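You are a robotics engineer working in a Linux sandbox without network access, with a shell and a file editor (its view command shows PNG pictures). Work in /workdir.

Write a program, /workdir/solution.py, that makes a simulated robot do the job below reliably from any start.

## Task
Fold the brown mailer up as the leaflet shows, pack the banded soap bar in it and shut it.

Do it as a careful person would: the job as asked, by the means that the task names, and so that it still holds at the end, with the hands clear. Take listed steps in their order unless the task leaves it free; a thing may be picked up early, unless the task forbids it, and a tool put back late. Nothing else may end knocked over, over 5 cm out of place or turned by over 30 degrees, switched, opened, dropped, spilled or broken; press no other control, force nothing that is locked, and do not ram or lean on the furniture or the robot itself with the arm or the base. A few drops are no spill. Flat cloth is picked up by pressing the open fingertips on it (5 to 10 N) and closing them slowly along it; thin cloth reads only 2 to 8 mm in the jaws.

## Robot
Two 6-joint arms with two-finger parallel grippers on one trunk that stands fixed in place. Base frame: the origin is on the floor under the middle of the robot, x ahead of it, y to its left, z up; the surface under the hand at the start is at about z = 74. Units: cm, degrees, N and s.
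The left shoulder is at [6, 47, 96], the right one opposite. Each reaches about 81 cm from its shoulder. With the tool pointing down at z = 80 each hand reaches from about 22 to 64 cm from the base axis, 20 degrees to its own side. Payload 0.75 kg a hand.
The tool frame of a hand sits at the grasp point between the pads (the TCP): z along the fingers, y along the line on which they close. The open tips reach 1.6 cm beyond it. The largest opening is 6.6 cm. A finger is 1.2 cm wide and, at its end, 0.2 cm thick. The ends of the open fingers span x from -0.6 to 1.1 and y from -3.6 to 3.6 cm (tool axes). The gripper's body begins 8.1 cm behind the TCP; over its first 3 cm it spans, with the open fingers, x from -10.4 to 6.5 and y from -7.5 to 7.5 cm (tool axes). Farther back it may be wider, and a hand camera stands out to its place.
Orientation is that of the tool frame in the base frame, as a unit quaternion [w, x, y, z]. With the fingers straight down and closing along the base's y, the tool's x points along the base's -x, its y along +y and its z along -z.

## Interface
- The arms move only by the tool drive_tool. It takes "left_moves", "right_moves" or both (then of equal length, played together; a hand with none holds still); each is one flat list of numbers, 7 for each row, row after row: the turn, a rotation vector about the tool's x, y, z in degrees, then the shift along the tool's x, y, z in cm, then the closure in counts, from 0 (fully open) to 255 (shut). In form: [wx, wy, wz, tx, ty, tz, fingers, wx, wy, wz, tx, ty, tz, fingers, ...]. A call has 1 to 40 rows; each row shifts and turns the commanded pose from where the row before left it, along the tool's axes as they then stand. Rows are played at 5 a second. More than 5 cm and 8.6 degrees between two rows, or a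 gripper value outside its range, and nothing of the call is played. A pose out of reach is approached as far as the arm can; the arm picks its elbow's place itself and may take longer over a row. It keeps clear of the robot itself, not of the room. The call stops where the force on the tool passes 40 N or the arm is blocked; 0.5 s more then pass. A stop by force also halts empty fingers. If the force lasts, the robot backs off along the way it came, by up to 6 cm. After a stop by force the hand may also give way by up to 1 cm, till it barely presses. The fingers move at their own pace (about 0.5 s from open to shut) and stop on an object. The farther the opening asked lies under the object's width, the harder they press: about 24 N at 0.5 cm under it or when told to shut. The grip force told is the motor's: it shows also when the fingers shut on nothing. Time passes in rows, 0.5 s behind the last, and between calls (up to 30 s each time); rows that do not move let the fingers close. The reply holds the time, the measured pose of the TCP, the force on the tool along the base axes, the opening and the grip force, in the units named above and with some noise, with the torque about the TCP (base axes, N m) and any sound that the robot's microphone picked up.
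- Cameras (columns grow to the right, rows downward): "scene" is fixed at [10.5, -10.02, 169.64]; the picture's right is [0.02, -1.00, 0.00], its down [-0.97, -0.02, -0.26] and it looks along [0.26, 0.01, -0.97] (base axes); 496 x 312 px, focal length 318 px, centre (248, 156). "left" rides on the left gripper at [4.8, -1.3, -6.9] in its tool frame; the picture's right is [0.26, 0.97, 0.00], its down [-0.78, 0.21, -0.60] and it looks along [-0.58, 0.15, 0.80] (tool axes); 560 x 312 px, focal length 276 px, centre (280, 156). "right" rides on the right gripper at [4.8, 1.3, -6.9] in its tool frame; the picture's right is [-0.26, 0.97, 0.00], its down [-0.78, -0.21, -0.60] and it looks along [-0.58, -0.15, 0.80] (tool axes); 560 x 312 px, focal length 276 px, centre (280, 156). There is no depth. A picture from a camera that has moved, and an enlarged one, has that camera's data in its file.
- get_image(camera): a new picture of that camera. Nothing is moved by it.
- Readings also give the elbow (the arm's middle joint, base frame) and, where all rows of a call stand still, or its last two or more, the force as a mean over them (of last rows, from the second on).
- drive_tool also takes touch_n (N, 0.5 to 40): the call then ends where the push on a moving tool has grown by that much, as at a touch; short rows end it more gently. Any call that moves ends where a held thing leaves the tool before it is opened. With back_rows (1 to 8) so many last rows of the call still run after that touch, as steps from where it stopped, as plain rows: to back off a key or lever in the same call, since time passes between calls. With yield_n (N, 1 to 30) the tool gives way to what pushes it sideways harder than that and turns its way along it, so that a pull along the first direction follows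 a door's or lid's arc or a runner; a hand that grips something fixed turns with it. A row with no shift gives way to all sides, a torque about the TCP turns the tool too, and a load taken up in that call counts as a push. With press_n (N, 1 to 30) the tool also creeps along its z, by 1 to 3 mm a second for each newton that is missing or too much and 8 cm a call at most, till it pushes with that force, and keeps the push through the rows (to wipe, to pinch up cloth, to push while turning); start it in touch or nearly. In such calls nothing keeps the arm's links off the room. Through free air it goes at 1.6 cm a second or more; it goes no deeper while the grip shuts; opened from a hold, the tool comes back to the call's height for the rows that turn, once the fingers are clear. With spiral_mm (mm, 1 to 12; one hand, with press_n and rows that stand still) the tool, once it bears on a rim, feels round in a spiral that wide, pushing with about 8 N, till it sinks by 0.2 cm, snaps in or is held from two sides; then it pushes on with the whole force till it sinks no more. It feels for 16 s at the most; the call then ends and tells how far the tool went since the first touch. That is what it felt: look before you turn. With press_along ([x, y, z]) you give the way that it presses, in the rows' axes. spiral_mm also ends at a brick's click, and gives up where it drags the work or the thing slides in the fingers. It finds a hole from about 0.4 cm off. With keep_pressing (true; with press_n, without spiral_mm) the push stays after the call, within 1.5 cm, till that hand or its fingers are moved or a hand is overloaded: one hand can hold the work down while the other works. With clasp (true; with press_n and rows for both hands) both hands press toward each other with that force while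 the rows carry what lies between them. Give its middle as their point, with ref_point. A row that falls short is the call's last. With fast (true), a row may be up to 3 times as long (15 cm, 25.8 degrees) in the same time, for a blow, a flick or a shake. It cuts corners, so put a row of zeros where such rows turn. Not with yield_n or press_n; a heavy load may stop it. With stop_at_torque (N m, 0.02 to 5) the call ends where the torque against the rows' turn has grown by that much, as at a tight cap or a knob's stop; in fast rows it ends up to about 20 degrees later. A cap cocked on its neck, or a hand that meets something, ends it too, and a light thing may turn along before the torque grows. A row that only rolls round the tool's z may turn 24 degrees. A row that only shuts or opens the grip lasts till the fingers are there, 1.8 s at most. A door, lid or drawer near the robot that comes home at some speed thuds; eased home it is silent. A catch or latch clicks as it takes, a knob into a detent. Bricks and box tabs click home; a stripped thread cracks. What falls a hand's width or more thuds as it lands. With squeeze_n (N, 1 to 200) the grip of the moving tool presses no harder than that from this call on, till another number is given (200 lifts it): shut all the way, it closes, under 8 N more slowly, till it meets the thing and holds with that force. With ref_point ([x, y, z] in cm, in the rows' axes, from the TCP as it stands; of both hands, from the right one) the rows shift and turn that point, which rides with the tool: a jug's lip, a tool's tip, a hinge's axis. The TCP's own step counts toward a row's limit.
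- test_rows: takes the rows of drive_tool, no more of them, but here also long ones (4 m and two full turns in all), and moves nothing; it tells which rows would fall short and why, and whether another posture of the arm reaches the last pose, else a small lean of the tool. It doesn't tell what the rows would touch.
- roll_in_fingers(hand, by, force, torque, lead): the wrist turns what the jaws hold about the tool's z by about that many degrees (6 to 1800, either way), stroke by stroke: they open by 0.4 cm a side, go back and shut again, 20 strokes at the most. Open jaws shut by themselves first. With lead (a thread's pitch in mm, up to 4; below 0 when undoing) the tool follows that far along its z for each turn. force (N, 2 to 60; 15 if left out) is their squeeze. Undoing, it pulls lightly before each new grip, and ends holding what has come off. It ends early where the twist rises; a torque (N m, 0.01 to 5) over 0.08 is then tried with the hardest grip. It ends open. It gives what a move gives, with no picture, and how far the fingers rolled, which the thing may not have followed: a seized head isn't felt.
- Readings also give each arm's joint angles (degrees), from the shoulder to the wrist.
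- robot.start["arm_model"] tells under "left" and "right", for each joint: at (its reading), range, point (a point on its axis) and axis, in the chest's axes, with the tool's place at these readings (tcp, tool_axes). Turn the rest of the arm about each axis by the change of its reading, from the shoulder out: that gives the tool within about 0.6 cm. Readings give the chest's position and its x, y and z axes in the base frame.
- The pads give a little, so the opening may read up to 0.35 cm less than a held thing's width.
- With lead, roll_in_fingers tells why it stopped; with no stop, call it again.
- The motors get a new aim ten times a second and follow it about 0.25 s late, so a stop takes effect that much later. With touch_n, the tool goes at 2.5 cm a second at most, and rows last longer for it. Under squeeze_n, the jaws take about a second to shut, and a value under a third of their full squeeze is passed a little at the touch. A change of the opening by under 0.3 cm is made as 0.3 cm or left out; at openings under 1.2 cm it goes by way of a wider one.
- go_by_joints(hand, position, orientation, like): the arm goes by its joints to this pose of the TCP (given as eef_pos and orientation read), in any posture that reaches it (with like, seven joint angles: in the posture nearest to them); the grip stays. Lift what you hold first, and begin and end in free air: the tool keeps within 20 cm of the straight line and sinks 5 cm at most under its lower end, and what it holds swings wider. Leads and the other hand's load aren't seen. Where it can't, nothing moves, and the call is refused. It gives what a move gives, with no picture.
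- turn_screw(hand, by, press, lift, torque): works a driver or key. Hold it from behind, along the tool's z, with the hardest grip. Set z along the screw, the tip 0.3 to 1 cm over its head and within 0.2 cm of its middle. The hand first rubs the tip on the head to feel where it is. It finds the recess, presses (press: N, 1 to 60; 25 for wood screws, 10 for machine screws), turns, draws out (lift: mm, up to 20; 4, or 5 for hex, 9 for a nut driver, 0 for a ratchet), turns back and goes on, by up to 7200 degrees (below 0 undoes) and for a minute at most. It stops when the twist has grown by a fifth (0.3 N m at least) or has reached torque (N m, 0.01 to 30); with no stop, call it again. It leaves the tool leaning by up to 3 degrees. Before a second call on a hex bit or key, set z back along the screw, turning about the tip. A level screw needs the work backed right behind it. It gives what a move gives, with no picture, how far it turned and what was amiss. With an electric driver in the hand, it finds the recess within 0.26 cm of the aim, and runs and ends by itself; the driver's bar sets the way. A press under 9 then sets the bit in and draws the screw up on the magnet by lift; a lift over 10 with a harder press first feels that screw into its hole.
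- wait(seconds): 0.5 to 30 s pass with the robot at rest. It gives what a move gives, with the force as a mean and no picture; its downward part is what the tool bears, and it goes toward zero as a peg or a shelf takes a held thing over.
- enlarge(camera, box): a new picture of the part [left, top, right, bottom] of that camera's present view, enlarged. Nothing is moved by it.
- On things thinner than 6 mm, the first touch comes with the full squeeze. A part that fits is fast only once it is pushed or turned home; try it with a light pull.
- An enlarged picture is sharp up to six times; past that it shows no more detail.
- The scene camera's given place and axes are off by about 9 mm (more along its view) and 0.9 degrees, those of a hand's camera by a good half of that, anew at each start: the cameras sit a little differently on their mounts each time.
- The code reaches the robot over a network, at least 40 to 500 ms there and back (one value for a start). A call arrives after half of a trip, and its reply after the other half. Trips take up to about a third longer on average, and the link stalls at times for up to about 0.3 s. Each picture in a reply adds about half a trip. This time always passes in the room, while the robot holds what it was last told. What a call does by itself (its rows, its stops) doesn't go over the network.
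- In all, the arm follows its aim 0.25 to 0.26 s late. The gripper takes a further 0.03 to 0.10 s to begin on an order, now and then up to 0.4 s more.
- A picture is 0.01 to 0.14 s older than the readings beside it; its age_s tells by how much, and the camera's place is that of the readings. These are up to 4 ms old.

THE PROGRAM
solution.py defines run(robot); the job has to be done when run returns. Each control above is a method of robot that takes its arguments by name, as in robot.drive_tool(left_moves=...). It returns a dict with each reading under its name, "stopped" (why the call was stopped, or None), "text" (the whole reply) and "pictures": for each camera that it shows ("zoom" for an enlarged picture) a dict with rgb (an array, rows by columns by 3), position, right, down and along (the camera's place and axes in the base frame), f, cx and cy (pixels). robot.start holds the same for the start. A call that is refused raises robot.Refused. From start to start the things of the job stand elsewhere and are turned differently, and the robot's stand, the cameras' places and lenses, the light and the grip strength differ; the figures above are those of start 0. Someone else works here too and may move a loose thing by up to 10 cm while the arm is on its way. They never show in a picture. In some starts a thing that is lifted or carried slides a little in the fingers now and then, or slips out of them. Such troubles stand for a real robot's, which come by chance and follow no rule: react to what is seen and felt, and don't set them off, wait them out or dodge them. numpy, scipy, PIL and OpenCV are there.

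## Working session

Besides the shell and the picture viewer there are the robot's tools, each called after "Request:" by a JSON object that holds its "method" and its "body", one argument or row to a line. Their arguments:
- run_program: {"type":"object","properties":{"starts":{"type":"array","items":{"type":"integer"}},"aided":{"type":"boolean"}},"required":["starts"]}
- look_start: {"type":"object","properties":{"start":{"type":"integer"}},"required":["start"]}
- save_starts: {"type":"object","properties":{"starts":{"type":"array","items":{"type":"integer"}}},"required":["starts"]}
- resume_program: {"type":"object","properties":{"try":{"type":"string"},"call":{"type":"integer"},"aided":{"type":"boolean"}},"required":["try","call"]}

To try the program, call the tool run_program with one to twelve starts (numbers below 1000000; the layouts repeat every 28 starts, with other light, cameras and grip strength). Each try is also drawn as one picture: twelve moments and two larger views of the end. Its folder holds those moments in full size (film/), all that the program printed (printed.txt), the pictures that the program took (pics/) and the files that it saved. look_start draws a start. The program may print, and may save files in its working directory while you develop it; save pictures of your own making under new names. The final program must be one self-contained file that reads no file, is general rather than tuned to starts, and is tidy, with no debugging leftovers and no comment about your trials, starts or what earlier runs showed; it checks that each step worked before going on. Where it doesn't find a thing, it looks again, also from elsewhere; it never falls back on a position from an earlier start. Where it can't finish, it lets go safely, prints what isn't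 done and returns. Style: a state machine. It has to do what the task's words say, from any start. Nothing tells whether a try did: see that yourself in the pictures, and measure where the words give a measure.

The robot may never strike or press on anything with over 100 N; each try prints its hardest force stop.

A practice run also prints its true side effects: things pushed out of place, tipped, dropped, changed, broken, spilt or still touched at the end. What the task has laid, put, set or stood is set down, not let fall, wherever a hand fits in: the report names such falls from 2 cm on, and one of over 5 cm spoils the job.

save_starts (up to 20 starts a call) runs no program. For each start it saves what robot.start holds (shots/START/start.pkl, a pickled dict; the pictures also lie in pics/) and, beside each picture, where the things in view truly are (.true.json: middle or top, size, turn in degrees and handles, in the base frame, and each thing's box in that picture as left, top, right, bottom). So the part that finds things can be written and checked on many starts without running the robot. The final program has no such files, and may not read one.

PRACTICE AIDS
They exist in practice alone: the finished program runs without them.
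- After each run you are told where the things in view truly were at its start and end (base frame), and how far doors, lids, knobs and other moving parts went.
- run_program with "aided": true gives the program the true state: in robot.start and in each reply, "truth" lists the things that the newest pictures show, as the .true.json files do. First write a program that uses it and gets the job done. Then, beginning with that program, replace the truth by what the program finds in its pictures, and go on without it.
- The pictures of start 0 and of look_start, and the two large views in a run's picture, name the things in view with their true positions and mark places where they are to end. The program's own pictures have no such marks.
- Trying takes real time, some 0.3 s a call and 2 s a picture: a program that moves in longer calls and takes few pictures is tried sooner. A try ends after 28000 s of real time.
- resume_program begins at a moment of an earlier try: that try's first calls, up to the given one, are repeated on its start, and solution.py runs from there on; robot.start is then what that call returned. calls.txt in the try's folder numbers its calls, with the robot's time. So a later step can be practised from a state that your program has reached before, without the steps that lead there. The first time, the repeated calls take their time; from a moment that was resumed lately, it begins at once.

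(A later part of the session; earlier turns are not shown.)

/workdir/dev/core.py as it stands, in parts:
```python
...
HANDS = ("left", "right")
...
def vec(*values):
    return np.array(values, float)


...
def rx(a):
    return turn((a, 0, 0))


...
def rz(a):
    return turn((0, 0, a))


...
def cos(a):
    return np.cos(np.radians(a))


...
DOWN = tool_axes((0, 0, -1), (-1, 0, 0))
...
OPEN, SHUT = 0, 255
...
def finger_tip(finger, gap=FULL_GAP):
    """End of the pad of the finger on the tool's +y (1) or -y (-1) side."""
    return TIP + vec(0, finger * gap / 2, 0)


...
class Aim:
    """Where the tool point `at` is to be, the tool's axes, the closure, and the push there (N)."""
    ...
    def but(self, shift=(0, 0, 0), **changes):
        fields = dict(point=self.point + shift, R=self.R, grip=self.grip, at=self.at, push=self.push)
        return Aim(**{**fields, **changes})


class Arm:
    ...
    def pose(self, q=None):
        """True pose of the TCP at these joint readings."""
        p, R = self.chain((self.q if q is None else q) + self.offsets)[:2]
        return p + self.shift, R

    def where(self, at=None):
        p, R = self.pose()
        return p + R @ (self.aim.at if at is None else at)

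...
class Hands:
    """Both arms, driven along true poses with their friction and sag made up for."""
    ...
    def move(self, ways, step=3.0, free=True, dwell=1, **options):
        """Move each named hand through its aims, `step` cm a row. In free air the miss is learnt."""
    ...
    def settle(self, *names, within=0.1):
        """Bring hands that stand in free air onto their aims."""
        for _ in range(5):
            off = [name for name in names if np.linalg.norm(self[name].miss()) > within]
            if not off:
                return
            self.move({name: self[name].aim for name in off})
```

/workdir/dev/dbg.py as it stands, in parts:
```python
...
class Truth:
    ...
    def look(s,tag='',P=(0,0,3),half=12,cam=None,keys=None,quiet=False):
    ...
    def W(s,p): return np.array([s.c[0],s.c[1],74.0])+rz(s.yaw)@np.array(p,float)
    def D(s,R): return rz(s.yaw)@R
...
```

```bash
cd /workdir; cat dev/dbg.py; cat dev/vis0.py; cat dev/e6.py
```

```text
# ---------------------------------------------------------------- development aids
import pickle, time
from PIL import Image
np.set_printoptions(precision=2,suppress=True,linewidth=200)
SHORT={'left':'L','right':'R','front':'f','back':'b','wall':'w','ear':'e','outer':'o','inner':'i','top':'t','lid':'lid','wing':'w','tuck':'tuck','flap':''}
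class Truth:
    def __init__(s,robot): s.robot=robot; s.ang={}; s.th={}; s.n=0; s.sc=None; s.take(robot.start)
    def take(s,r):
        s.fresh={}; names=[]
        for t in r.get('truth',[]):
            s.th[t['name']]=t; names.append(t['name'])
            if 'now' in t:
                k=''.join(SHORT[w] for w in t['name'].split()[2:]); s.fresh[k]=t['now']
            if t['name']=='brown mailer':
                s.c=np.array(t['centre']); s.yaw=t['yaw']+90; s.tilt=t['tilt']
        s.ang.update(s.fresh)
        # finer yaw from the hinge lines of the base
        piv={'brown mailer left outer wall':(0,8.82),'brown mailer right outer wall':(0,-8.82),'brown mailer back wall':(5.14,0),'brown mailer front wall':(-5.15,0)}
        if 'brown mailer' in names:
            A=[(0,0)]+[piv[n] for n in names if n in piv]; B=[s.c[:2]]+[s.th[n]['pivot'][:2] for n in names if n in piv]
            if len(A)>2:
                A=np.array(A,float);B=np.array(B,float); a=A-A.mean(0); b=B-B.mean(0)
                y=np.degrees(np.arctan2((a[:,0]*b[:,1]-a[:,1]*b[:,0]).sum(),(a*b).sum())); s.yaw=s.yaw+float(np.clip(wrap(y-s.yaw),-.5,.5))
    def look(s,tag='',P=(0,0,3),half=12,cam=None,keys=None,quiet=False):
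        s.n+=1
        if cam: r=s.robot.get_image(camera=cam); p=r['pictures'][cam]
        else:
            if s.sc is None: s.sc={k:v for k,v in s.robot.get_image(camera='scene')['pictures']['scene'].items() if k!='rgb'}
            c=s.sc; q=s.W(P)-c['position']; d=q@c['along']; u=c['cx']+c['f']*(q@c['right'])/d; v=c['cy']+c['f']*(q@c['down'])/d; h=half*c['f']/d
            r=s.robot.enlarge(camera='scene',box=[int(round(b)) for b in(max(0,u-h*1.59),max(0,v-h),min(496,u+h*1.59),min(312,v+h))]); p=r['pictures']['zoom']
        Image.fromarray(p['rgb']).save(f'v_{s.n:03d}_{tag}.png'); s.take(r)
        if not quiet: print(f'[{s.n}]',tag,'M',s.c,round(s.yaw,1),s.tilt,' '.join(f'{k}={v:.0f}' for k,v in sorted(s.fresh.items()) if (k in keys if keys else abs(v)>0.6)))
    def W(s,p): return np.array([s.c[0],s.c[1],74.0])+rz(s.yaw)@np.array(p,float)
    def D(s,R): return rz(s.yaw)@R
def show(H,tag,*names):
    for n in names or HANDS:
        a=H[n]; print('  ',tag,n[0],'at',a.where(),'miss',a.miss(),'dq',a.goal-a.q,'F',a.force,'gap',a.gap)
import numpy as np, cv2
from scipy import ndimage as ndi
from kin import rod, rlog
TH=0.3
HALF=[(-10.6,1.0),(-10.6,8.55),(-10.45,8.6),(-10.3,10.7),(-8.85,13.3),(-5.85,13.3),(-5.5,12.95),(-5.25,12.95),(-5.25,14.4),(-4.92,14.45),(-4.6,20.38),(-0.95,20.38),(-0.9,20.68),(0.9,20.68),(0.95,20.38),(4.6,20.38),(4.92,14.45),(5.25,14.4),(5.25,12.95),(5.5,12.95),(5.85,13.3),(8.85,13.3),(10.3,10.7),(10.45,8.6),(10.9,8.2),(11.4,9.3),(12.3,10.35),(13.6,11.4),(15.25,12.38),(18.35,12.38),(20.0,7.85),(20.6,7.8),(20.65,7.3),(23.6,7.3),(24.5,7.05),(25.2,6.4),(25.45,5.5),(25.45,0)]
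def outline_samples(half=HALF,ds=0.5):
    P=[];N=[];E=[]
    for i in range(len(half)-1):
        a,b=np.array(half[i]),np.array(half[i+1]); L=np.linalg.norm(b-a)
        if L<1.0: continue
        d=(b-a)/L; n=np.array([-d[1],d[0]])
        for t in np.linspace(0.3,L-0.3,max(2,int(L/ds))):
            for sg in(1,-1):
                P.append([*((a+d*t)*[1,sg]),TH]); N.append([*(n*[1,sg]),0]); E.append(i)
    for sg in (1,-1):
        for x in (-0.7,-0.25,0.25,0.7):
            P.append([x,sg*7.98,TH]); N.append([0,sg,0]); E.append(100)
            P.append([x,sg*8.42,TH]); N.append([0,-sg,0]); E.append(101)
        P.append([1.08,sg*8.2,TH]); N.append([-1,0,0]); E.append(102)
        P.append([-1.08,sg*8.2,TH]); N.append([1,0,0]); E.append(102)
    return np.array(P),np.array(N,float),np.array(E)
def camR(c): return np.column_stack([c['right'],c['down'],c['along']])
def project(Rc,pc,c,P):
    q=(P-pc)@Rc; z=np.maximum(q[:,2],1e-3)
    return np.stack([c['cx']+c['f']*q[:,0]/z,c['cy']+c['f']*q[:,1]/z],1),q[:,2]
def brown(rgb):
    im=rgb.astype(np.float32); s=im.sum(2)
    r=(im[...,0]+1)/(im[...,2]+1); ok=s>0.6*np.percentile(s,90)
    k=np.percentile(r[ok],15); k=min(k,1.3)
    return im[...,0]-k*im[...,2],s/3
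def sample(im,uv): return cv2.remap(im,(uv[...,0]-0.5).astype(np.float32),(uv[...,1]-0.5).astype(np.float32),cv2.INTER_LINEAR,borderMode=cv2.BORDER_REPLICATE)
def find_edges(F,L,uv,n,rng,dark):
    t=np.arange(-rng-3,rng+3.01,0.5); pts=uv[:,None]+n[:,None]*t[None,:,None]
    f=sample(F,pts); l=sample(L,pts); gr=f[:,:-4]-f[:,4:]; tt=t[2:-2]
    gr=gr[:,4:-4]; tt=tt[4:-4]; out=l[:,12:]
    sc=np.where(out>dark,gr,0)*(1-0.3*np.abs(tt)/rng)
    k=sc.argmax(1); i=np.arange(len(k)); k=np.clip(k,2,len(tt)-3)
    w=np.stack([np.maximum(gr[i,k+j]-0.5*gr[i,k],0) for j in range(-2,3)],1)+1e-6
    off=tt[k]+0.5*(w@np.arange(-2,3))/w.sum(1)
    return off,sc[i,k]
def fit_cam(c,P,N,Rc,pc,coarse=True):
    F,L=brown(c['rgb']); F=cv2.GaussianBlur(F,(0,0),0.8); H,W=F.shape; dark=0.35*np.percentile(L,90)
    lvl=np.percentile(F,90)
    if coarse:
        G=cv2.GaussianBlur(np.clip(F/lvl,0,1),(0,0),2); Lb=(L>dark).astype(np.float32); best=(-1e9,None)
        for a in np.radians(np.arange(-6,6.1,1.5)):
            R1=Rc@rod(np.array([0,0,a])); uv,z=project(R1,pc,c,P); u2,_=project(R1,pc,c,P+0.1*N); n=u2-uv; n/=np.linalg.norm(n,axis=1)[:,None]+1e-9
            ok=(z>3)&(uv[:,0]>-30)&(uv[:,0]<W+30)&(uv[:,1]>-30)&(uv[:,1]<H+30); uv=uv[ok]; n=n[ok]
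            if len(uv)<10: return None
            S=np.array([(x,y) for x in range(-39,40,3) for y in range(-39,40,3)],float)
            pi=uv[None]+S[:,None]-4*n; po=pi+8*n
            ins=(po[...,0]>0)&(po[...,0]<W)&(po[...,1]>0)&(po[...,1]<H)
            sc=((sample(G,pi)-sample(G,po))*sample(Lb,po)*sample(Lb,pi)*ins).sum(1)
            k=sc.argmax()
            if sc[k]>best[0]: best=(sc[k],R1@rod(np.array([S[k,1],-S[k,0],0])/c['f']/1.2))
        Rc=best[1]
    for rng in (14,12,9,7,5,3,3,2,2):
        uv,z=project(Rc,pc,c,P); u2,_=project(Rc,pc,c,P+0.02*N); u3,_=project(Rc,pc,c,P+0.02*np.cross(N,[0,0,1]))
        d=u3-uv; d/=np.linalg.norm(d,axis=1)[:,None]+1e-12; n=np.stack([-d[:,1],d[:,0]],1); gain=((u2-uv)*n).sum(1)/0.02; n*=np.sign(gain)[:,None]
        ok=(z>3)&(uv[:,0]>4)&(uv[:,0]<W-4)&(uv[:,1]>4)&(uv[:,1]<H-4); idx=np.where(ok)[0]
        if len(idx)<15: return None
        off,sc=find_edges(F,L,uv[idx],n[idx],rng,dark); g=sc>0.2*lvl; idx=idx[g]; off=off[g]
        if len(idx)<15: return None
        tgt=uv[idx]+n[idx]*off[:,None]; nn=n[idx]
        for it in range(4):
            q=(P[idx]-pc)@Rc; u,_=project(Rc,pc,c,P[idx]); r=((u-tgt)*nn).sum(1)
            a=c['f']/q[:,2:]*np.column_stack([nn,-(nn*q[:,:2]).sum(1)/q[:,2]])
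            J=np.hstack([np.cross(a,q),-a]); w=1/(1+(r/(0.25*rng))**2)
            A=J.T@(J*w[:,None]); dx=-np.linalg.solve(A+np.diag([200,200,200,1,1,1.])*0.3,J.T@(w*r))
            pc=pc+Rc@dx[3:]; Rc=Rc@rod(dx[:3])
    return dict(R=Rc,p=pc,idx=idx,res=r,w=w,gain=np.abs(gain[idx]),tgt=tgt,n=nn,A=A,nvis=ok.sum())
def run(robot):
    H=Hands(robot); T=Truth(robot); rng=np.random.default_rng(2)
    H.move({'left':Aim([32,22,92],DOWN),'right':Aim([32,-25,92],DOWN)})
    E=[];E2=[];E3=[]
    for n in range(12):
        tg={}
        for h,sg in SIDE.items():
            while True:
                tilt=rng.uniform(0,50); az=rng.uniform(-40,40); roll=rng.uniform(-70,70)
                R=rz(az)@rx(-sg*tilt)@rz(-az+roll)@DOWN
                p=np.array([rng.uniform(32,48),sg*rng.uniform(9,22),rng.uniform(84,90)])
                try: q=H[h].readings_for(p-R@TIP,R,H[h].q)
                except Trouble: continue
                if q[2]>25 and q[4]>15 and q[4]<115: break
            tg[h]=Aim(p,R)
        H.move(tg); E.append([H[h].miss() for h in HANDS]); t=H.reply['clock']
        H.settle(*HANDS); E2.append([H[h].miss() for h in HANDS]); t=H.reply['clock']-t
        for k in range(3):
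            H.move({h:H[h].aim.but(unit(rng.normal(size=3))*[1.5,0.4,3][k]) for h in HANDS},step=0.5); E3.append([H[h].miss() for h in HANDS])
        print(n,np.ravel(E[-1]),np.ravel(E2[-1]),round(t,1),H['left'].bias)
    for e in(E,E2,E3): print(np.sqrt((np.array(e)**2).mean((0,1))),np.abs(e).max())
```

View /workdir/start0/pics/000_scene.png

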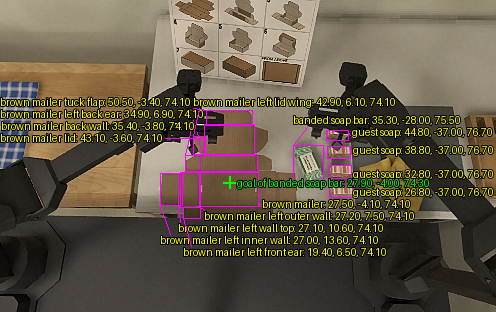

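```bash
cd /workdir; ls runs runs/*; ls shots/5 shots/5/pics; cat shots/5/pics/000_scene.true.json | head -c 5000; cat dev/e4.py
```

```text
runs:
002_start1
003_start1
004_start0
005_start0
006_start5
007_start5
008_start5
009_start5
010_start5
010_start6
010_start8
011_start5
011_start8
012_start5

runs/002_start1:
pics

runs/003_start1:
calls.txt
film
film.png
pics
printed.txt
solution.py
z_a.png
z_b.png
z_c.png
z_d.png
z_e.png
z_m.png
z_m1.png
z_m2.png
z_m3.png

runs/004_start0:
calls.txt
film
film.png
pics
printed.txt
solution.py

runs/005_start0:
a0.png
a1.png
a2.png
a3.png
a4.png
b0.png
b1.png
b2.png
b3.png
b4.png
c0.png
c1.png
c2.png
c3.png
c4.png
calls.txt
d0.png
d1.png
d2.png
film
film.png
pics
printed.txt
solution.py

runs/006_start5:
a.png
a_left.png
b0_left.png
b1_left.png
b2_left.png
b3_left.png
b4_left.png
b5_left.png
b6_left.png
b7_left.png
b8_left.png
b9_left.png
c.png
calls.txt
film
film.png
pics
printed.txt
solution.py

runs/007_start5:
b0_left.png
b10_left.png
b11_left.png
b12_left.png
b13_left.png
b14_left.png
b15_left.png
b16_left.png
b17_left.png
b1_left.png
b2_left.png
b3_left.png
b4_left.png
b5_left.png
b6_left.png
b7_left.png
b8_left.png
b9_left.png
c.png
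calls.txt
film
film.png
pics
printed.txt
s_left.png
solution.py

runs/008_start5:
a_left.png
b0_left.png
b1_left.png
b2_left.png
b3_left.png
b4_left.png
b5_left.png
b6_left.png
b7_left.png
c10_left.png
c20_left.png
c30_left.png
c45_left.png
c60_left.png
c75_left.png
c90_left.png
calls.txt
d.png
film
film.png
pics
printed.txt
solution.py

runs/009_start5:
a_left.png
b_left.png
c0_left.png
c1_left.png
c2_left.png
c3_left.png
c4_left.png
calls.txt
d.png
film
film.png
pics
printed.txt
solution.py

runs/010_start5:
calls.txt
film
film.png
log.pkl
pics
printed.txt
solution.py

runs/010_start6:
calls.txt
film
film.png
log.pkl
pics
printed.txt
solution.py

runs/010_start8:
calls.txt
film
film.png
log.pkl
pics
printed.txt
solution.py

runs/011_start5:
calls.txt
film
film.png
log.pkl
pics
printed.txt
solution.py

runs/011_start8:
calls.txt
film
film.png
log.pkl
pics
printed.txt
solution.py

runs/012_start5:
calls.txt
film
film.png
pics
printed.txt
solution.py
shots/5:
pics
start.pkl

shots/5/pics:
000_left.json
000_left.png
000_left.true.json
000_right.json
000_right.png
000_right.true.json
000_scene.json
000_scene.png
000_scene.true.json
{"time_s": 0.0, "things": [{"name": "brown mailer", "centre": [32.4, -4.2, 74.1], "size": [17.6, 10.3, 0.3], "yaw": -85.0, "tilt": 0, "foot_top_z": [74.0, 74.3], "box": [200, 153, 262, 194]}, {"name": "banded soap bar", "centre": [46.8, -27.5, 75.5], "size": [10.5, 5.1, 3.0], "yaw": 14.0, "tilt": 0, "foot_top_z": [74.0, 77.0], "box": [292, 105, 318, 142]}, {"name": "brown mailer inside", "top": [32.8, -4.1, 74.3], "size": [13.2, 7.6], "yaw": -85.0}, {"name": "brown mailer left outer wall", "centre": [31.4, 7.4, 74.1], "moves": "turns", "axis": [1.0, 0.09, 0.0], "pivot": [31.6, 4.6, 74.1], "now": -0.0, "shut_open": [90.0, 0.0], "box": [182, 160, 203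, 196]}, {"name": "brown mailer left wall top", "centre": [31.1, 10.5, 74.1], "moves": "turns", "axis": [1.0, 0.09, 0.0], "pivot": [31.1, 10.1, 74.1], "now": -0.0, "shut_open": [90.0, 0.0], "box": [180, 163, 185, 195]}, {"name": "brown mailer left back ear", "centre": [39.2, 7.2, 74.1], "handles": [[38.6, 8.9, 74.1]], "moves": "turns", "axis": [1.0, 0.09, 0.0], "pivot": [39.6, 5.0, 74.1], "now": 0.0, "shut_open": [90.0, 0.0], "box": [185, 150, 201, 160]}, {"name": "brown mailer left inner wall", "centre": [30.8, 13.5, 74.1], "handles": [[30.7, 15.4, 74.1]], "moves": "turns", "axis": [1.0, 0.09, 0.0], "pivot": [31.1, 10.8, 74.1], "now": -0.0, "shut_open": [90.0, 0.0], "box": [163, 163, 183, 196]}, {"name": "brown mailer left front ear", "centre": [23.7, 5.9, 74.1], "handles": [[23.9, 7.6, 74.1]], "moves": "turns", "axis": [1.0, 0.09, 0.0], "pivot": [23.7, 3.6, 74.1], "now": -0.0, "shut_open": [90.0, 0.0], "box": [189, 194, 206, 211]}, {"name": "guest soap", "centre": [44.8, -37.0, 76.7], "size": [5.4, 2.4, 5.4], "yaw": -93.0, "tilt": 0, "foot_top_z": [74.0, 79.4], "box": [326, 121, 349, 134]}, {"name": "brown mailer back wall", "centre": [40.3, -3.5, 74.1], "moves": "turns", "axis": [0.09, -1.0, 0.0], "pivot": [37.5, -3.7, 74.1], "now": -0.0, "shut_open": [90.0, 0.0], "box": [201, 136, 257, 160]}, {"name": "guest soap", "centre": [38.8, -37.0, 76.7], "size": [5.4, 2.4, 5.4], "yaw": -88.0, "tilt": 0, "foot_top_z": [74.0, 79.4], "box": [328, 141, 351, 153]}, {"name": "brown mailer left lid wing", "centre": [47.2, 6.8, 74.1], "handles": [[48.1, 8.7, 74.1]], "moves": "turns", "axis": [1.0, 0.09, 0.0], "pivot": [47.1, 4.8, 74.1], "now": 0.0, "shut_open": [90.0, 0.0], "box": [186, 114, 201, 134]}, {"name": "brown mailer front wall", "centre": [24.5, -4.8, 74.1], "moves": "turns",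 "axis": [-0.09, 1.0, 0.0], "pivot": [27.2, -4.6, 74.1], "now": 0.0, "shut_open": [90.0, 0.0], "box": [204, 186, 263, 211]}, {"name": "guest soap", "centre": [32.8, -37.0, 76.7], "size": [5.4, 2.4, 5.4], "yaw": -92.0, "tilt": 0, "foot_top_z": [74.0, 79.4], "box": [329, 161, 353, 172]}, {"name": "brown mailer lid", "centre": [48.0, -2.8, 74.1], "moves": "turns", "axis": [0.09, -1.0, 0.0], "pivot": [43.0, -3.2, 74.1], "now": -0.0, "shut_open": [90.0, 0.0], "box": [199, 106, 252, 142]}, {"name": "brown mailer right inner wall", "centre": [33.9, -21.8, 74.1], "handles": [[34.1, -23.7, 74.1]], "moves": "turns", "axis": [-1.0, -0.09, 0.0], "pivot": [33.7, -19.1, 74.1], "now": -0.0, "shut_open": [90.0, 0.0], "box": [277, 150, 299, 183]}]}import pickle
def run(robot):
    g=Rig(robot); T=Truth(g); rng=np.random.default_rng(1); log=[]
    def rec(h,pic=False,kind=''):
        d=dict(h=h,kind=kind,cmd=[np.array(g.cmd[h][0]),np.array(g.cmd[h][1])],r={k:v for k,v in g.last.items() if k.startswith(h+'_')})
        if pic: d['pic']=g.pic(h)
        log.append(d)
    park={'left':[30,32,100],'right':[30,-36,100]}
    g.go(left=[(park['left'],DOWN,0)],right=[(park['right'],DOWN,0)])
    sc=[zoom_at(g,T.W([7,0,0]),22)]
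    for h,sg in(('left',1),('right',-1)):
        n=0
        while n<36:
            tilt=rng.uniform(0,60); az=rng.uniform(-50,50); roll=rng.uniform(-100,100)
            R=Rz(az)@Rx(-sg*tilt)@Rz(-az+roll)@DOWN
            tgt=T.W([rng.uniform(-2,12),rng.uniform(-8,8)+sg*3,0])
            view=R@unit([-0.45,0.1*sg,0.85]); cam=R@np.array([4.8,-1.3*sg,-6.9])
            if view[2]>-0.45: continue
            dist=rng.uniform(17,28)
            p=tgt-view*dist-cam
            pts=np.array([p+R@np.array(v) for v in([0,4,2],[0,-4,2],[-11,7.5,-9],[-11,-7.5,-9],[7,7.5,-8],[7,-7.5,-8],[-12,0,-14],[0,0,-22])])
            if pts[:,2].min()<79 or pts[:,0].min()<20 or pts[:,0].max()>58: continue
            n+=1
            g.go(**{h:[(g.cmd[h][0]+[0,0,4],None,0),(p+[0,0,4],R,0)]}); rec(h,kind='big')
            d=unit(rng.normal(size=3))
            g.go(**{h:[(p+d*2+[0,0,1],R,0)]}); rec(h,kind='mid')
            g.go(**{h:[(p,R,0)]},hold=2); rec(h,True,'fin')
            if n%4==0:
                for k in range(6):
                    g.go(**{h:[(g.cmd[h][0]+d*0.25,None,0)]}); rec(h,k in(1,5),'small')
        g.go(**{h:[(g.cmd[h][0]+[0,0,6],None,0),(park[h],DOWN,0)]})
    pickle.dump(dict(log=log,start=robot.start,sc=sc),open('log.pkl','wb'))
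```

```bash
cd /workdir; cat sheet.py; python3 sheet.py /tmp/s.png 4 0.8 $(for i in 0 1 2 3 4 5 6 7 8 9 10 11; do echo shots/$i/pics/000_scene.png; done); cat runs/008_start5/solution.py | tail -40; cat runs/008_start5/printed.txt | cut -c1-220 | tail -40
```

```text
import sys
from PIL import Image, ImageDraw
def sheet(files,out,cols=3,scale=1.0,labels=None):
    ims=[Image.open(f).convert('RGB') for f in files]
    w=int(max(i.width for i in ims)*scale);h=int(max(i.height for i in ims)*scale)
    rows=(len(ims)+cols-1)//cols
    S=Image.new('RGB',(w*cols,h*rows))
    for k,i in enumerate(ims):
        i=i.resize((int(i.width*scale),int(i.height*scale)),Image.LANCZOS)
        ImageDraw.Draw(i).text((3,3),labels[k] if labels else files[k][-34:],fill=(255,255,0))
        S.paste(i,((k%cols)*w,(k//cols)*h))
    S.save(out)
if __name__=='__main__':
    sheet(sys.argv[4:],sys.argv[1],int(sys.argv[2]),float(sys.argv[3]))
    def W(s,p): return np.array([s.c[0],s.c[1],74.0])+Rz(s.yaw)@np.array(p,float)
    def D(s,R): return Rz(s.yaw)@R
def tcp(tip,R,off): return np.array(tip)-R@np.array(off,float)
TIP=[0.4,0,1.6]
def descend(g,h,d=(0,0,-1),step=0.2,n=20,extra=0.0,verbose=False):
    d=unit(d); lag=[]
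    for k in range(n):
        p0=g.pos(h); g.go(**{h:[(g.cmd[h][0]+d*step,None,None)]})
        lag.append((g.cmd[h][0]-g.pos(h))@d)
        if verbose: print('  dsc',round(lag[-1],2),g.pos(h),g.F(h))
        if k>=2 and lag[-1]-min(lag)>0.22: break
    if extra: g.go(**{h:[(g.cmd[h][0]+d*extra,None,None)]})
    return k
def resume(robot,grips=(0,0)):
    r=robot.wait(seconds=0.5); robot.start.update({k:v for k,v in r.items() if k!='pictures'})
    g=Rig(robot); g.cmd['left'][2],g.cmd['right'][2]=grips
    return g
def dumpcmd(g): print('CMD',{h:[list(map(float,np.round(c[0],3))),list(map(float,np.round(Rot.from_matrix(c[1]).as_rotvec(),5))),float(c[2])] for h,c in g.cmd.items()})
def setcmd(g,d):
    for h,c in d.items(): g.cmd[h]=[np.array(c[0]),Rot.from_rotvec(c[1]).as_matrix(),c[2]]
def run(robot):
    g=Rig(robot); T=Truth(g)
    Rr=T.D(Rx(30)@DOWN)
    pit=68
    Rl=T.D(Rx(-(90-pit))@DOWN); LO=[0.4,3.3,1.6]
    g.go(right=[(tcp(T.W([0,-4,10]),Rr,TIP),Rr,255),(tcp(T.W([0,-4,1.2]),Rr,TIP),Rr,255)],left=[(g.cmd['left'][0]+[0,15,0],DOWN,0),(tcp(T.W([2.5,21.5,1.2]),Rl,LO),Rl,0)])
    descend(g,'right',extra=0.6,verbose=True); descend(g,'left',verbose=True)
    T.look('a',cam='left')
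    d=Rz(T.yaw)@[0,-1,0]
    for k in range(8):
        g.go(left=[(g.cmd['left'][0]+d*0.3,None,None)]); print('   tip',g.pos('left')+g.R('left')@LO,g.F('left'),g.pos('left')-g.cmd['left'][0])
        T.look(f'b{k}',cam='left')
    dumpcmd(g)
    p0=g.cmd['left'][0]
    L=5.4
    for a in (10,20,30,45,60,75,90):
        g.go(left=[(p0+d*L*(1-np.cos(np.radians(a)))+[0,0,0.4+L*np.sin(np.radians(a))],None,None)],step=0.5);  print('   tip',g.pos('left')+g.R('left')@LO,g.F('left'),g.pos('left')-g.cmd['left'][0])
        T.look(f'c{a}',cam='left')
    T.look('d',T.W([0,14,0]),14)
    dumpcmd(g)
  dsc 0.4 [33.79 14.92 77.32] [-1.4  2.3  5. ]
  dsc 0.5 [33.81 14.89 77.22] [-0.5  1.3  4.9]
  dsc 0.49 [33.81 14.87 77.01] [-0.5  1.7  4.4]
  dsc 0.49 [33.72 14.87 76.81] [-2.3  3.1  4.6]
  dsc 0.45 [33.7  14.88 76.57] [-1.6  3.6  5.4]
  dsc 0.62 [33.73 14.87 76.54] [-4.6  6.8 14.7]
a M [32.6 -3.8 74.1] 5.0 0 Lbe=0 Lfe=0 Liw=0 Llidwing=0 Low=0 Lwt=0 Rbe=0 Rfe=0 Riw=-0 Row=0 Rwt=-0 bw=0 fw=0
   tip [33.11 17.28 73.78] [-10.7  11.8  13.5] [0.11 0.17 0.59]
b0 M [32.7 -3.8 74.1] 5.0 0 Lbe=0 Lfe=0 Liw=0 Llidwing=0 Low=-0 Lwt=0 Rbe=0 Rfe=0 Riw=-0 Row=0 Rwt=-0 bw=0 fw=0
   tip [33.19 17.22 73.79] [-14.5  16.9  18.6] [0.2  0.41 0.6 ]
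b1 M [32.7 -3.8 74.1] 5.0 0 Lbe=0 Lfe=0 Liw=0 Llidwing=0 Low=-0 Lwt=0 Rbe=0 Rfe=0 Riw=-0 Row=0 Rwt=-0 bw=0 fw=0
   tip [33.33 17.   73.78] [-12.2  15.1  15.6] [0.32 0.49 0.58]
b2 M [32.7 -3.8 74.1] 5.0 0 Lbe=0 Lfe=0 Liw=0 Llidwing=0 Low=-0 Lwt=0 Rbe=0 Rfe=0 Riw=-0 Row=0 Rwt=-0 bw=0 fw=0
   tip [33.53 16.8  73.76] [-11.7  15.9  14.9] [0.46 0.58 0.57]
b3 M [32.7 -3.8 74.1] 5.0 0 Lbe=0 Lfe=0 Liw=0 Llidwing=0 Low=0 Lwt=-0 Rbe=0 Rfe=0 Riw=-0 Row=0 Rwt=-0 bw=0 fw=0
   tip [33.68 16.71 73.79] [-12.2  18.4  15.5] [0.58 0.78 0.59]
b4 M [32.8 -3.9 74.1] 4.0 0 Lbe=0 Lfe=0 Liw=-0 Llidwing=0 Low=-0 Lwt=-0 Rbe=0 Rfe=0 Riw=-0 Row=0 Rwt=-0 bw=0 fw=0
   tip [33.89 16.57 73.76] [-12.6  19.1  16. ] [0.76 0.94 0.56]
b5 M [32.9 -4.1 74.1] 4.0 0 Lbe=0 Lfe=0 Liw=0 Llidwing=0 Low=-0 Lwt=-0 Rbe=0 Rfe=0 Riw=-0 Row=0 Rwt=-0 bw=0 fw=0
   tip [34.12 16.41 73.76] [-11.7  18.8  16.2] [0.97 1.07 0.56]
b6 M [33.  -4.2 74.1] 4.0 0 Lbe=0 Lfe=0 Liw=-0 Llidwing=0 Low=-0 Lwt=-0 Rbe=0 Rfe=0 Riw=-0 Row=0 Rwt=-0 bw=0 fw=0
   tip [34.21 16.33 73.77] [-11.9  20.6  17.4] [1.05 1.3  0.57]
b7 M [33.  -4.4 74.1] 4.0 0 Lbe=0 Lfe=0 Liw=0 Llidwing=0 Low=-0 Lwt=0 Rbe=0 Rfe=0 Riw=-0 Row=0 Rwt=-0 bw=0 fw=0
CMD {'left': [[33.839, 12.629, 75.92], [-0.13381, 3.06472, -0.59572], 0.0], 'right': [[33.217, -8.947, 74.586], [0.13142, -3.01006, -0.80654], 255.0]}
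   tip [33.93 16.32 73.76] [ 0.5  6.6 -8.4] [ 0.75  1.31 -0.83]
c10 M [33.  -4.4 74.1] 4.0 0 Lbe=0 Lfe=0 Liw=-0 Llidwing=0 Low=0 Lwt=-0 Rbe=0 Rfe=0 Riw=-0 Row=0 Rwt=-0 bw=0 fw=0
   tip [33.88 16.33 74.31] [  1.3   7.6 -10.3] [ 0.69  1.56 -1.21]
c20 M [33.  -4.4 74.1] 4.0 0 Lbe=0 Lfe=0 Liw=1 Llidwing=0 Low=2 Lwt=2 Rbe=0 Rfe=0 Riw=-0 Row=0 Rwt=-0 bw=-0 fw=0
   tip [33.92 16.22 75.1 ] [ 0.2 10.4 -9.1] [ 0.73  1.82 -1.29]
c30 M [33.  -4.4 74.1] 4.0 0 Lbe=0 Lfe=0 Liw=8 Llidwing=0 Low=-0 Lwt=7 Rbe=0 Rfe=0 Riw=-0 Row=0 Rwt=-0 bw=-0 fw=0
   tip [32.84 13.65 76.56] [-1.3 -1.  -8.6] [-0.49  0.14 -0.91]
c45 M [33.1 -4.5 74.1] 3.0 0 Lbe=0 Lfe=0 Liw=-0 Low=0 Lwt=-0 Rbe=0 Rfe=0 Riw=-0 Row=0 Rwt=-0 bw=0 fw=0 lid=-0
   tip [33.2  12.77 77.5 ] [ 0.5 -1.  -8.9] [-0.2   0.38 -0.83]
c60 M [33.1 -4.5 74.1] 3.0 0 Lbe=0 Lfe=0 Liw=-0 Low=0 Lwt=-0 Rbe=0 Rfe=0 Riw=-0 Row=0 Rwt=-0 bw=0 fw=0 lid=-0
   tip [33.43 11.28 78.56] [-3.   4.3 -2.3] [-0.12  0.21 -0.28]
c75 M [33.1 -4.5 74.1] 3.0 0 Lbe=0 Lfe=0 Liw=-0 Low=0 Lwt=-0 Rbe=0 Rfe=0 Riw=-0 Row=0 Rwt=-0 bw=0 fw=0 lid=-0
   tip [33.83  9.77 79.37] [-8.2  8.5  2. ] [0.13 0.11 0.38]
c90 M [33.1 -4.5 74.1] 3.0 0 Lbe=0 Lfe=0 Liw=-0 Low=0 Lwt=-0 Rbe=0 Rfe=0 Riw=-0 Row=0 Rwt=-0 bw=0 fw=0 lid=-0
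d M [33.1 -4.5 74.1] 3.0 0 Lbe=0 Lfe=0 Liw=-0 Low=0 Lwt=-0 Rbe=0 Rfe=0 Riw=-0 Row=0 Rwt=-0 bw=0 fw=0 lid=-0
CMD {'left': [[34.309, 7.25, 81.72], [-0.13381, 3.06472, -0.59572], 0.0], 'right': [[33.217, -8.947, 74.586], [0.13142, -3.01006, -0.80654], 255.0]}
```

View /tmp/s.png

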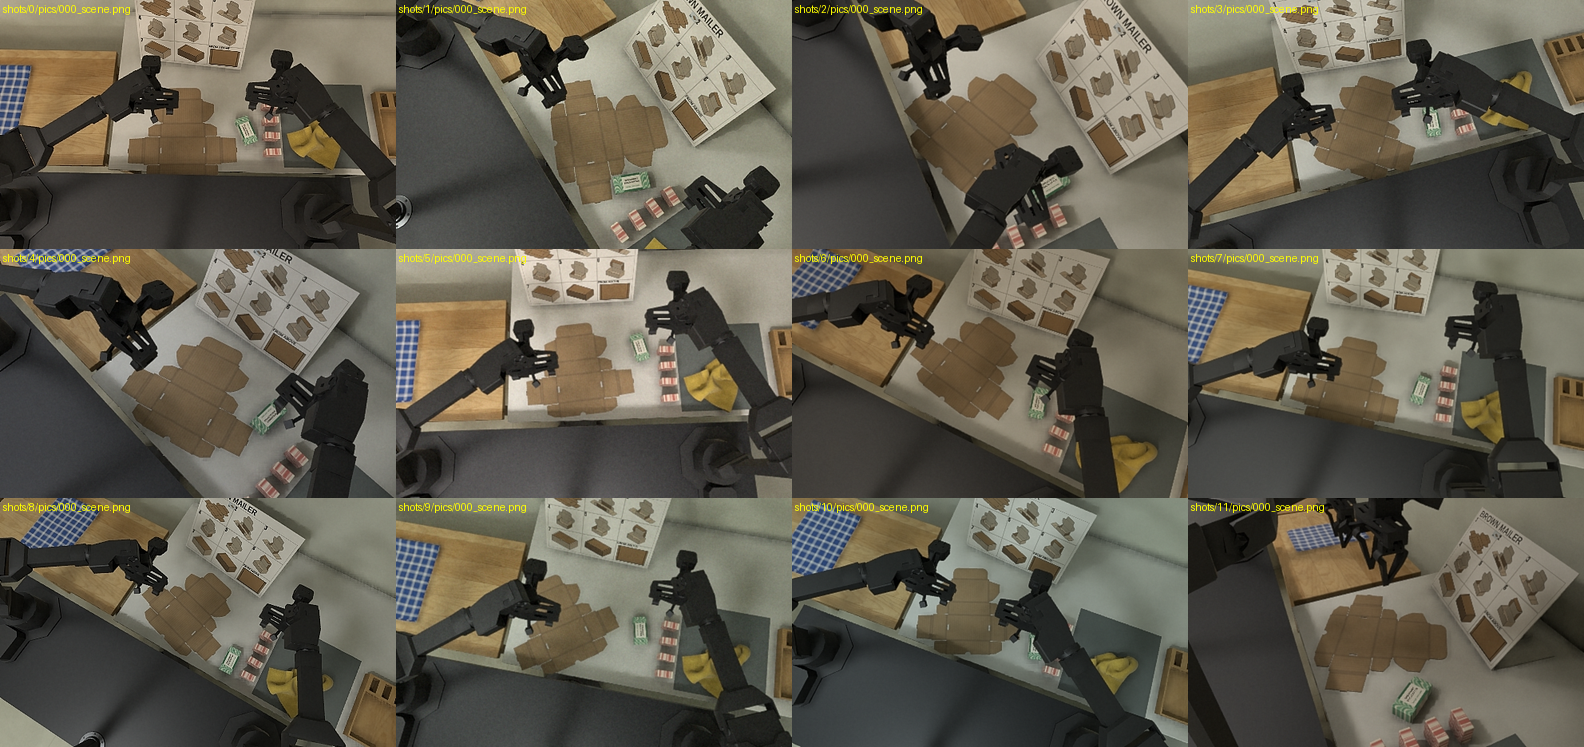

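```bash
cd /workdir; cat >> dev/dbg.py <<'EOF'
CAL5={'left':([-1.32,-0.05,-0.6,3.87,-1.38,1.66],[-0.96,0.24,-0.08]),'right':([-0.21,-0.04,-0.06,0.91,-3.68,0.61],[-1.23,-0.22,0.02])}
def setup5(robot):
    H=Hands(robot); T=Truth(robot)
    for h,(o,s) in CAL5.items():
        a=H[h]; a.offsets=np.array(o); a.shift=np.array(s); a.aim=Aim(*a.pose(),OPEN,at=(0,0,0))
    return H,T
def M(T,p): return rz(-T.yaw)@(np.array(p)-[T.c[0],T.c[1],74.0])
def rep(H,T,tag,*names):
    print('  ',tag,*[f"{n[0]} at{M(T,H[n].where())} F{np.round(rz(-T.yaw)@H[n].force)} g{H[n].gap:.2f}" for n in names or HANDS])
EOF
cat > mk.sh <<'EOF'
#!/bin/bash
cd /workdir; cat dev/core.py dev/dbg.py "$@" > solution.py; python3 -m py_compile solution.py
EOF
chmod +x mk.sh
cat > dev/e7.py <<'EOF'
def run(robot):
    H,T=setup5(robot)
    K=('Low','Lwt','Liw')
    Rr=T.D(rx(30)@rz(90)@DOWN); hold=Aim(T.W([0,-3,0.3]),Rr,OPEN,at=(1.05,0,1.6))
    H.move({'left':Aim(T.W([0,22,10]),DOWN),'right':hold.but([0,0,8])})
    H.move({'right':hold.but([0,0,1])}); H.settle('right')
    H.move({'right':[hold,hold.but(push=(0,0,-18))]},step=0.5,free=False); rep(H,T,'hold','right')
    for pit,N,follow in ((78,4,0.0),(78,4,0.5),(60,4,0.5)):
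        T.look('s',(0,12,0),12,keys=K)
        at=finger_tip(1); R0=rx(-(90-pit))@DOWN
        z0=0.2*cos(pit)
        a=Aim(T.W([2.8,20.9,z0]),T.D(R0),OPEN,at=at)
        H.move({'left':a.but([0,0,1])}); H.settle('left')
        H.move({'left':a.but(push=(0,0,-3))},step=0.3,free=False); rep(H,T,'down','left')
        b=Aim(T.W([2.8,20.38,z0]),T.D(R0),OPEN,at=at,push=T.D(vec(0,-N,-3)))
        H.move({'left':b},step=0.15,free=False); rep(H,T,'in','left')
        L=6.04
        for ang in (5,10,20,30,45,60):
            way=[]
            for f in (0.5,0.0):
                g=ang-f*5
                way.append(Aim(T.W(vec(2.8,14.34,0.15)+rx(g)@vec(0,L,z0-0.15)),T.D(rx(min(g*follow,90-pit+g*0.1))@R0),OPEN,at=at,push=T.D(rx(g)@vec(0,-N,0))))
            H.move({'left':way},step=0.3,free=False); rep(H,T,f'a{ang}','left')
            T.look(f'p{pit}_{ang}',cam='left',keys=K)
            if ang>=20 and T.ang['Low']+T.ang['Lwt']+T.ang['Liw']<3: break
        H.move({'left':[H['left'].aim.but(T.D(vec(0,1,1)),push=(0,0,0)),Aim(T.W([2.8,23,8]),T.D(R0),OPEN,at=at)]},step=1)
        T.look('end',(0,12,0),12,keys=K)
        if T.ang['Low']+T.ang['Lwt']+T.ang['Liw']>3: break
EOF
./mk.sh dev/e7.py
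```

```text
(no output)
```

Request:
{"method": "run_program", "body": {
  "starts": [5],
  "aided": true
}}

```text
start 5: the program ran to its end; ended at 70 s after 51 calls; force stops 0; side effects: order box is still touched; picture: runs/013_start5/film.png
truly, at the start (base frame, cm): brown mailer middle [32.4, -4.2, 74.1], turned -85.0 degrees; banded soap bar middle [46.8, -27.5, 75.5], turned 14.0 degrees; brown mailer inside top [32.8, -4.1, 74.3], turned -85.0 degrees; brown mailer left outer wall middle [31.4, 7.4, 74.1], turned to -0.0 degrees (shut 90.0, open 0.0); brown mailer left wall top middle [31.1, 10.5, 74.1], turned to -0.0 degrees (shut 90.0, open 0.0); brown mailer left back ear middle [39.2, 7.2, 74.1], turned to 0.0 degrees (shut 90.0, open 0.0); brown mailer left inner wall middle [30.8, 13.5, 74.1], turned to -0.0 degrees (shut 90.0, open 0.0); brown mailer left front ear middle [23.7, 5.9, 74.1], turned to -0.0 degrees (shut 90.0, open 0.0); guest soap middle [44.8, -37.0, 76.7], turned -93.0 degrees; brown mailer back wall middle [40.3, -3.5, 74.1], turned to -0.0 degrees (shut 90.0, open 0.0); guest soap middle [38.8, -37.0, 76.7], turned -88.0 degrees; brown mailer left lid wing middle [47.2, 6.8, 74.1], turned to 0.0 degrees (shut 90.0, open 0.0); brown mailer front wall middle [24.5, -4.8, 74.1], turned to 0.0 degrees (shut 90.0, open 0.0); guest soap middle [32.8, -37.0, 76.7], turned -92.0 degrees; brown mailer lid middle [48.0, -2.8, 74.1], turned to -0.0 degrees (shut 90.0, open 0.0); brown mailer right inner wall middle [33.9, -21.8, 74.1], turned to -0.0 degrees (shut 90.0, open 0.0)
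truly, at the end (base frame, cm): brown mailer middle [32.5, -4.6, 74.1], turned -86.0 degrees; banded soap bar middle [46.8, -27.5, 75.5], turned 14.0 degrees; brown mailer inside top [32.9, -4.6, 74.3], turned -86.0 degrees; brown mailer front wall middle [24.7, -5.1, 74.2], turned to 0.0 degrees (shut 90.0, open 0.0); brown mailer back wall middle [40.4, -4.1, 74.2], turned to -0.0 degrees (shut 90.0, open 0.0); brown mailer right outer wall middle [33.3, -16.2, 74.2], turned to 0.0 degrees (shut 90.0, open 0.0); brown mailer right front ear middle [25.5, -15.8, 74.2], turned to 0.0 degrees (shut 90.0, open 0.0); brown mailer right back ear middle [41.0, -14.8, 74.2], turned to 0.0 degrees (shut 90.0, open 0.0); brown mailer left inner wall middle [31.3, 13.0, 74.2], turned to -0.0 degrees (shut 90.0, open 0.0); brown mailer left wall top middle [31.5, 10.0, 74.2], turned to 0.0 degrees (shut 90.0, open 0.0); brown mailer left outer wall middle [31.7, 7.0, 74.2], turned to 0.6 degrees (shut 90.0, open 0.0); brown mailer right inner wall middle [33.7, -22.3, 74.2], turned to -0.0 degrees (shut 90.0, open 0.0); brown mailer left back ear middle [39.5, 6.6, 74.2], turned to 0.0 degrees (shut 90.0, open 0.0); brown mailer left front ear middle [24.1, 5.6, 74.2], turned to 0.0 degrees (shut 90.0, open 0.0); brown mailer lid middle [48.1, -3.6, 74.1], turned to -0.0 degrees (shut 90.0, open 0.0); brown mailer right lid wing middle [48.8, -13.2, 74.2], turned to 0.0 degrees (shut 90.0, open 0.0)
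truly, parts that move: brown mailer left outer wall turns from 90 (shut) to 0 (open) degrees: -0 at the start, -0 to 5.3 on the way, 0.6 at the end; brown mailer left wall top turns from 90 (shut) to 0 (open) degrees: -0 at the start, -0.3 to 8.2 on the way, 0 at the end; brown mailer left back ear turns from 90 (shut) to 0 (open) degrees: 0 at the start, 0 to 0 on the way, 0 at the end; brown mailer left inner wall turns from 90 (shut) to 0 (open) degrees: -0 at the start, -0.2 to 7.8 on the way, -0 at the end; brown mailer left front ear turns from 90 (shut) to 0 (open) degrees: -0 at the start, -0 to -0 on the way, 0 at the end; brown mailer back wall turns from 90 (shut) to 0 (open) degrees: -0 at the start, -0 to -0 on the way, -0 at the end; brown mailer left lid wing turns from 90 (shut) to 0 (open) degrees: 0 at the start, 0 to 0 on the way, 0 at the end; brown mailer front wall turns from 90 (shut) to 0 (open) degrees: 0 at the start, 0 to 0 on the way, 0 at the end
   hold r at[-0.08 -3.06  0.26] F[ 2.  4. 11.] g6.58
[1] s M [32.4 -4.2 74.1] 4.9 0 Liw=-0 Low=0 Lwt=-0
   down l at[ 2.72 21.12  0.1 ] F[-3.  6.  1.] g6.58
   in l at[ 2.43 20.28  0.08] F[-2.  5.  1.] g6.61
   a5 l at[ 2.42 20.26  0.36] F[ 4. -1. -5.] g6.61
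[2] p78_5 M [32.4 -4.2 74.1] 4.9 0 Liw=-0 Low=2 Lwt=0
   a10 l at[ 2.47 20.18  0.86] F[ 5. -0. -4.] g6.61
[3] p78_10 M [32.4 -4.3 74.1] 4.8 0 Liw=1 Low=2 Lwt=2
   a20 l at[ 2.46 20.09  1.89] F[-3.  7. -1.] g6.61
[4] p78_20 M [32.4 -4.3 74.1] 4.7 0 Liw=5 Low=4 Lwt=5
   a30 l at[ 2.47 19.86  2.62] F[-0.  5. -4.] g6.61
[5] p78_30 M [32.4 -4.4 74.1] 4.7 0 Liw=8 Low=5 Lwt=8
   a45 l at[ 2.22 18.31  4.13] F[-4.  5. -3.] g6.61
[6] p78_45 M [32.4 -4.4 74.1] 4.3 0 Liw=-0 Low=0 Lwt=-0
[7] end M [32.4 -4.4 74.1] 4.3 0 Liw=-0 Low=0 Lwt=-0
[8] s M [32.4 -4.4 74.1] 4.3 0 Liw=-0 Low=0 Lwt=-0
   down l at[ 2.68 21.01  0.08] F[-3.  3. -0.] g6.61
   in l at[ 2.59 20.24  0.09] F[ 1.  3. -1.] g6.61
   a5 l at[ 2.66 20.19  0.65] F[-3.  8. -1.] g6.61
[9] p78_5 M [32.5 -4.5 74.1] 4.3 0 Liw=1 Low=2 Lwt=1
   a10 l at[ 2.64 20.23  1.2 ] F[-5.  9. -0.] g6.61
[10] p78_10 M [32.5 -4.5 74.1] 3.9 0 Liw=2 Low=3 Lwt=3
   a20 l at[ 2.54 19.98  2.34] F[-1.  6.  2.] g6.61
[11] p78_20 M [32.5 -4.6 74.1] 3.9 0 Liw=6 Low=5 Lwt=6
   a30 l at[ 2.4  18.95  3.37] F[-2.  5.  0.] g6.61
[12] p78_30 M [32.5 -4.6 74.1] 3.8 0 Liw=0 Low=-0 Lwt=0
[13] end M [32.5 -4.6 74.1] 3.8 0 Liw=0 Low=-0 Lwt=0
[14] s M [32.5 -4.6 74.1] 3.8 0 Liw=0 Low=-0 Lwt=0
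   down l at[ 2.91 21.    0.16] F[-0. -2. -2.] g6.58
   in l at[ 2.58 20.25  0.18] F[-1.  5.  0.] g6.61
   a5 l at[ 2.65 20.24  0.4 ] F[ 4.  0. -5.] g6.61
[15] p60_5 M [32.5 -4.6 74.1] 3.8 0 Liw=-0 Low=1 Lwt=0
   a10 l at[ 2.43 19.61  1.4 ] F[-5.  3. -1.] g6.61
[16] p60_10 M [32.5 -4.6 74.1] 3.8 0 Liw=-0 Low=1 Lwt=0
   a20 l at[ 2.56 19.38  2.42] F[-1.  0. -5.] g6.61
[17] p60_20 M [32.5 -4.6 74.1] 3.8 0 Liw=-0 Low=1 Lwt=0
[18] end M [32.5 -4.6 74.1] 3.8 0 Liw=-0 Low=1 Lwt=0
```

```bash
cd /workdir; cat > dev/e8.py <<'EOF'
def run(robot):
    H,T=setup5(robot)
    K=('Llidwing','lid','bw')
    Rr=T.D(rx(35)@rz(90)@DOWN); hold=Aim(T.W([15.6,-3,0.3]),Rr,OPEN,at=(1.05,0,1.6))
    H.move({'left':Aim(T.W([16,15,10]),DOWN),'right':hold.but([0,0,8])})
    H.move({'right':hold.but([0,0,1])}); H.settle('right')
    H.move({'right':[hold,hold.but(push=(0,0,-20))]},step=0.5,free=False); rep(H,T,'hold','right')
    for pit,N,top in ((78,5,20),(78,5,40),(78,5,60),(78,5,80)):
        T.look('s',(16,10,0),12,keys=K)
        at=finger_tip(1); R0=rx(-(90-pit))@DOWN
        z0=0.2*cos(pit); g0=T.ang['Llidwing']
        if g0>6: break
        a=Aim(T.W([16.8,12.9,z0]),T.D(R0),OPEN,at=at)
        H.move({'left':a.but([0,0,1])}); H.settle('left')
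        H.move({'left':a.but(push=(0,0,-3))},step=0.3,free=False); rep(H,T,'down','left')
        b=Aim(T.W([16.8,12.38,z0]),T.D(R0),OPEN,at=at,push=T.D(vec(0,-N,-3)))
        H.move({'left':b},step=0.15,free=False); rep(H,T,'in','left')
        L=4.66
        for ang in range(10,top+1,10):
            way=[]
            for f in (0.75,0.5,0.25,0.0):
                g=ang-f*10
                way.append(Aim(T.W(vec(16.8,7.72,0.15)+rx(g)@vec(0,L,z0-0.15)),T.D(R0),OPEN,at=at,push=T.D(rx(g)@vec(0,-N,0))))
            H.move({'left':way},step=0.3,free=False); rep(H,T,f'a{ang}','left')
            T.look(f'p{top}_{ang}',cam='left',keys=K)
            if ang>=20 and T.ang['Llidwing']<ang-15: break
        H.move({'left':[H['left'].aim.but(T.D(vec(0,1,1)),push=(0,0,0)),Aim(T.W([16.8,15,8]),T.D(R0),OPEN,at=at)]},step=1)
        T.look('end',(16,10,0),12,keys=K)
    robot.wait(seconds=10); T.look('end',(16,10,0),12,keys=K)
EOF
./mk.sh dev/e8.py
```

```text
(no output)
```

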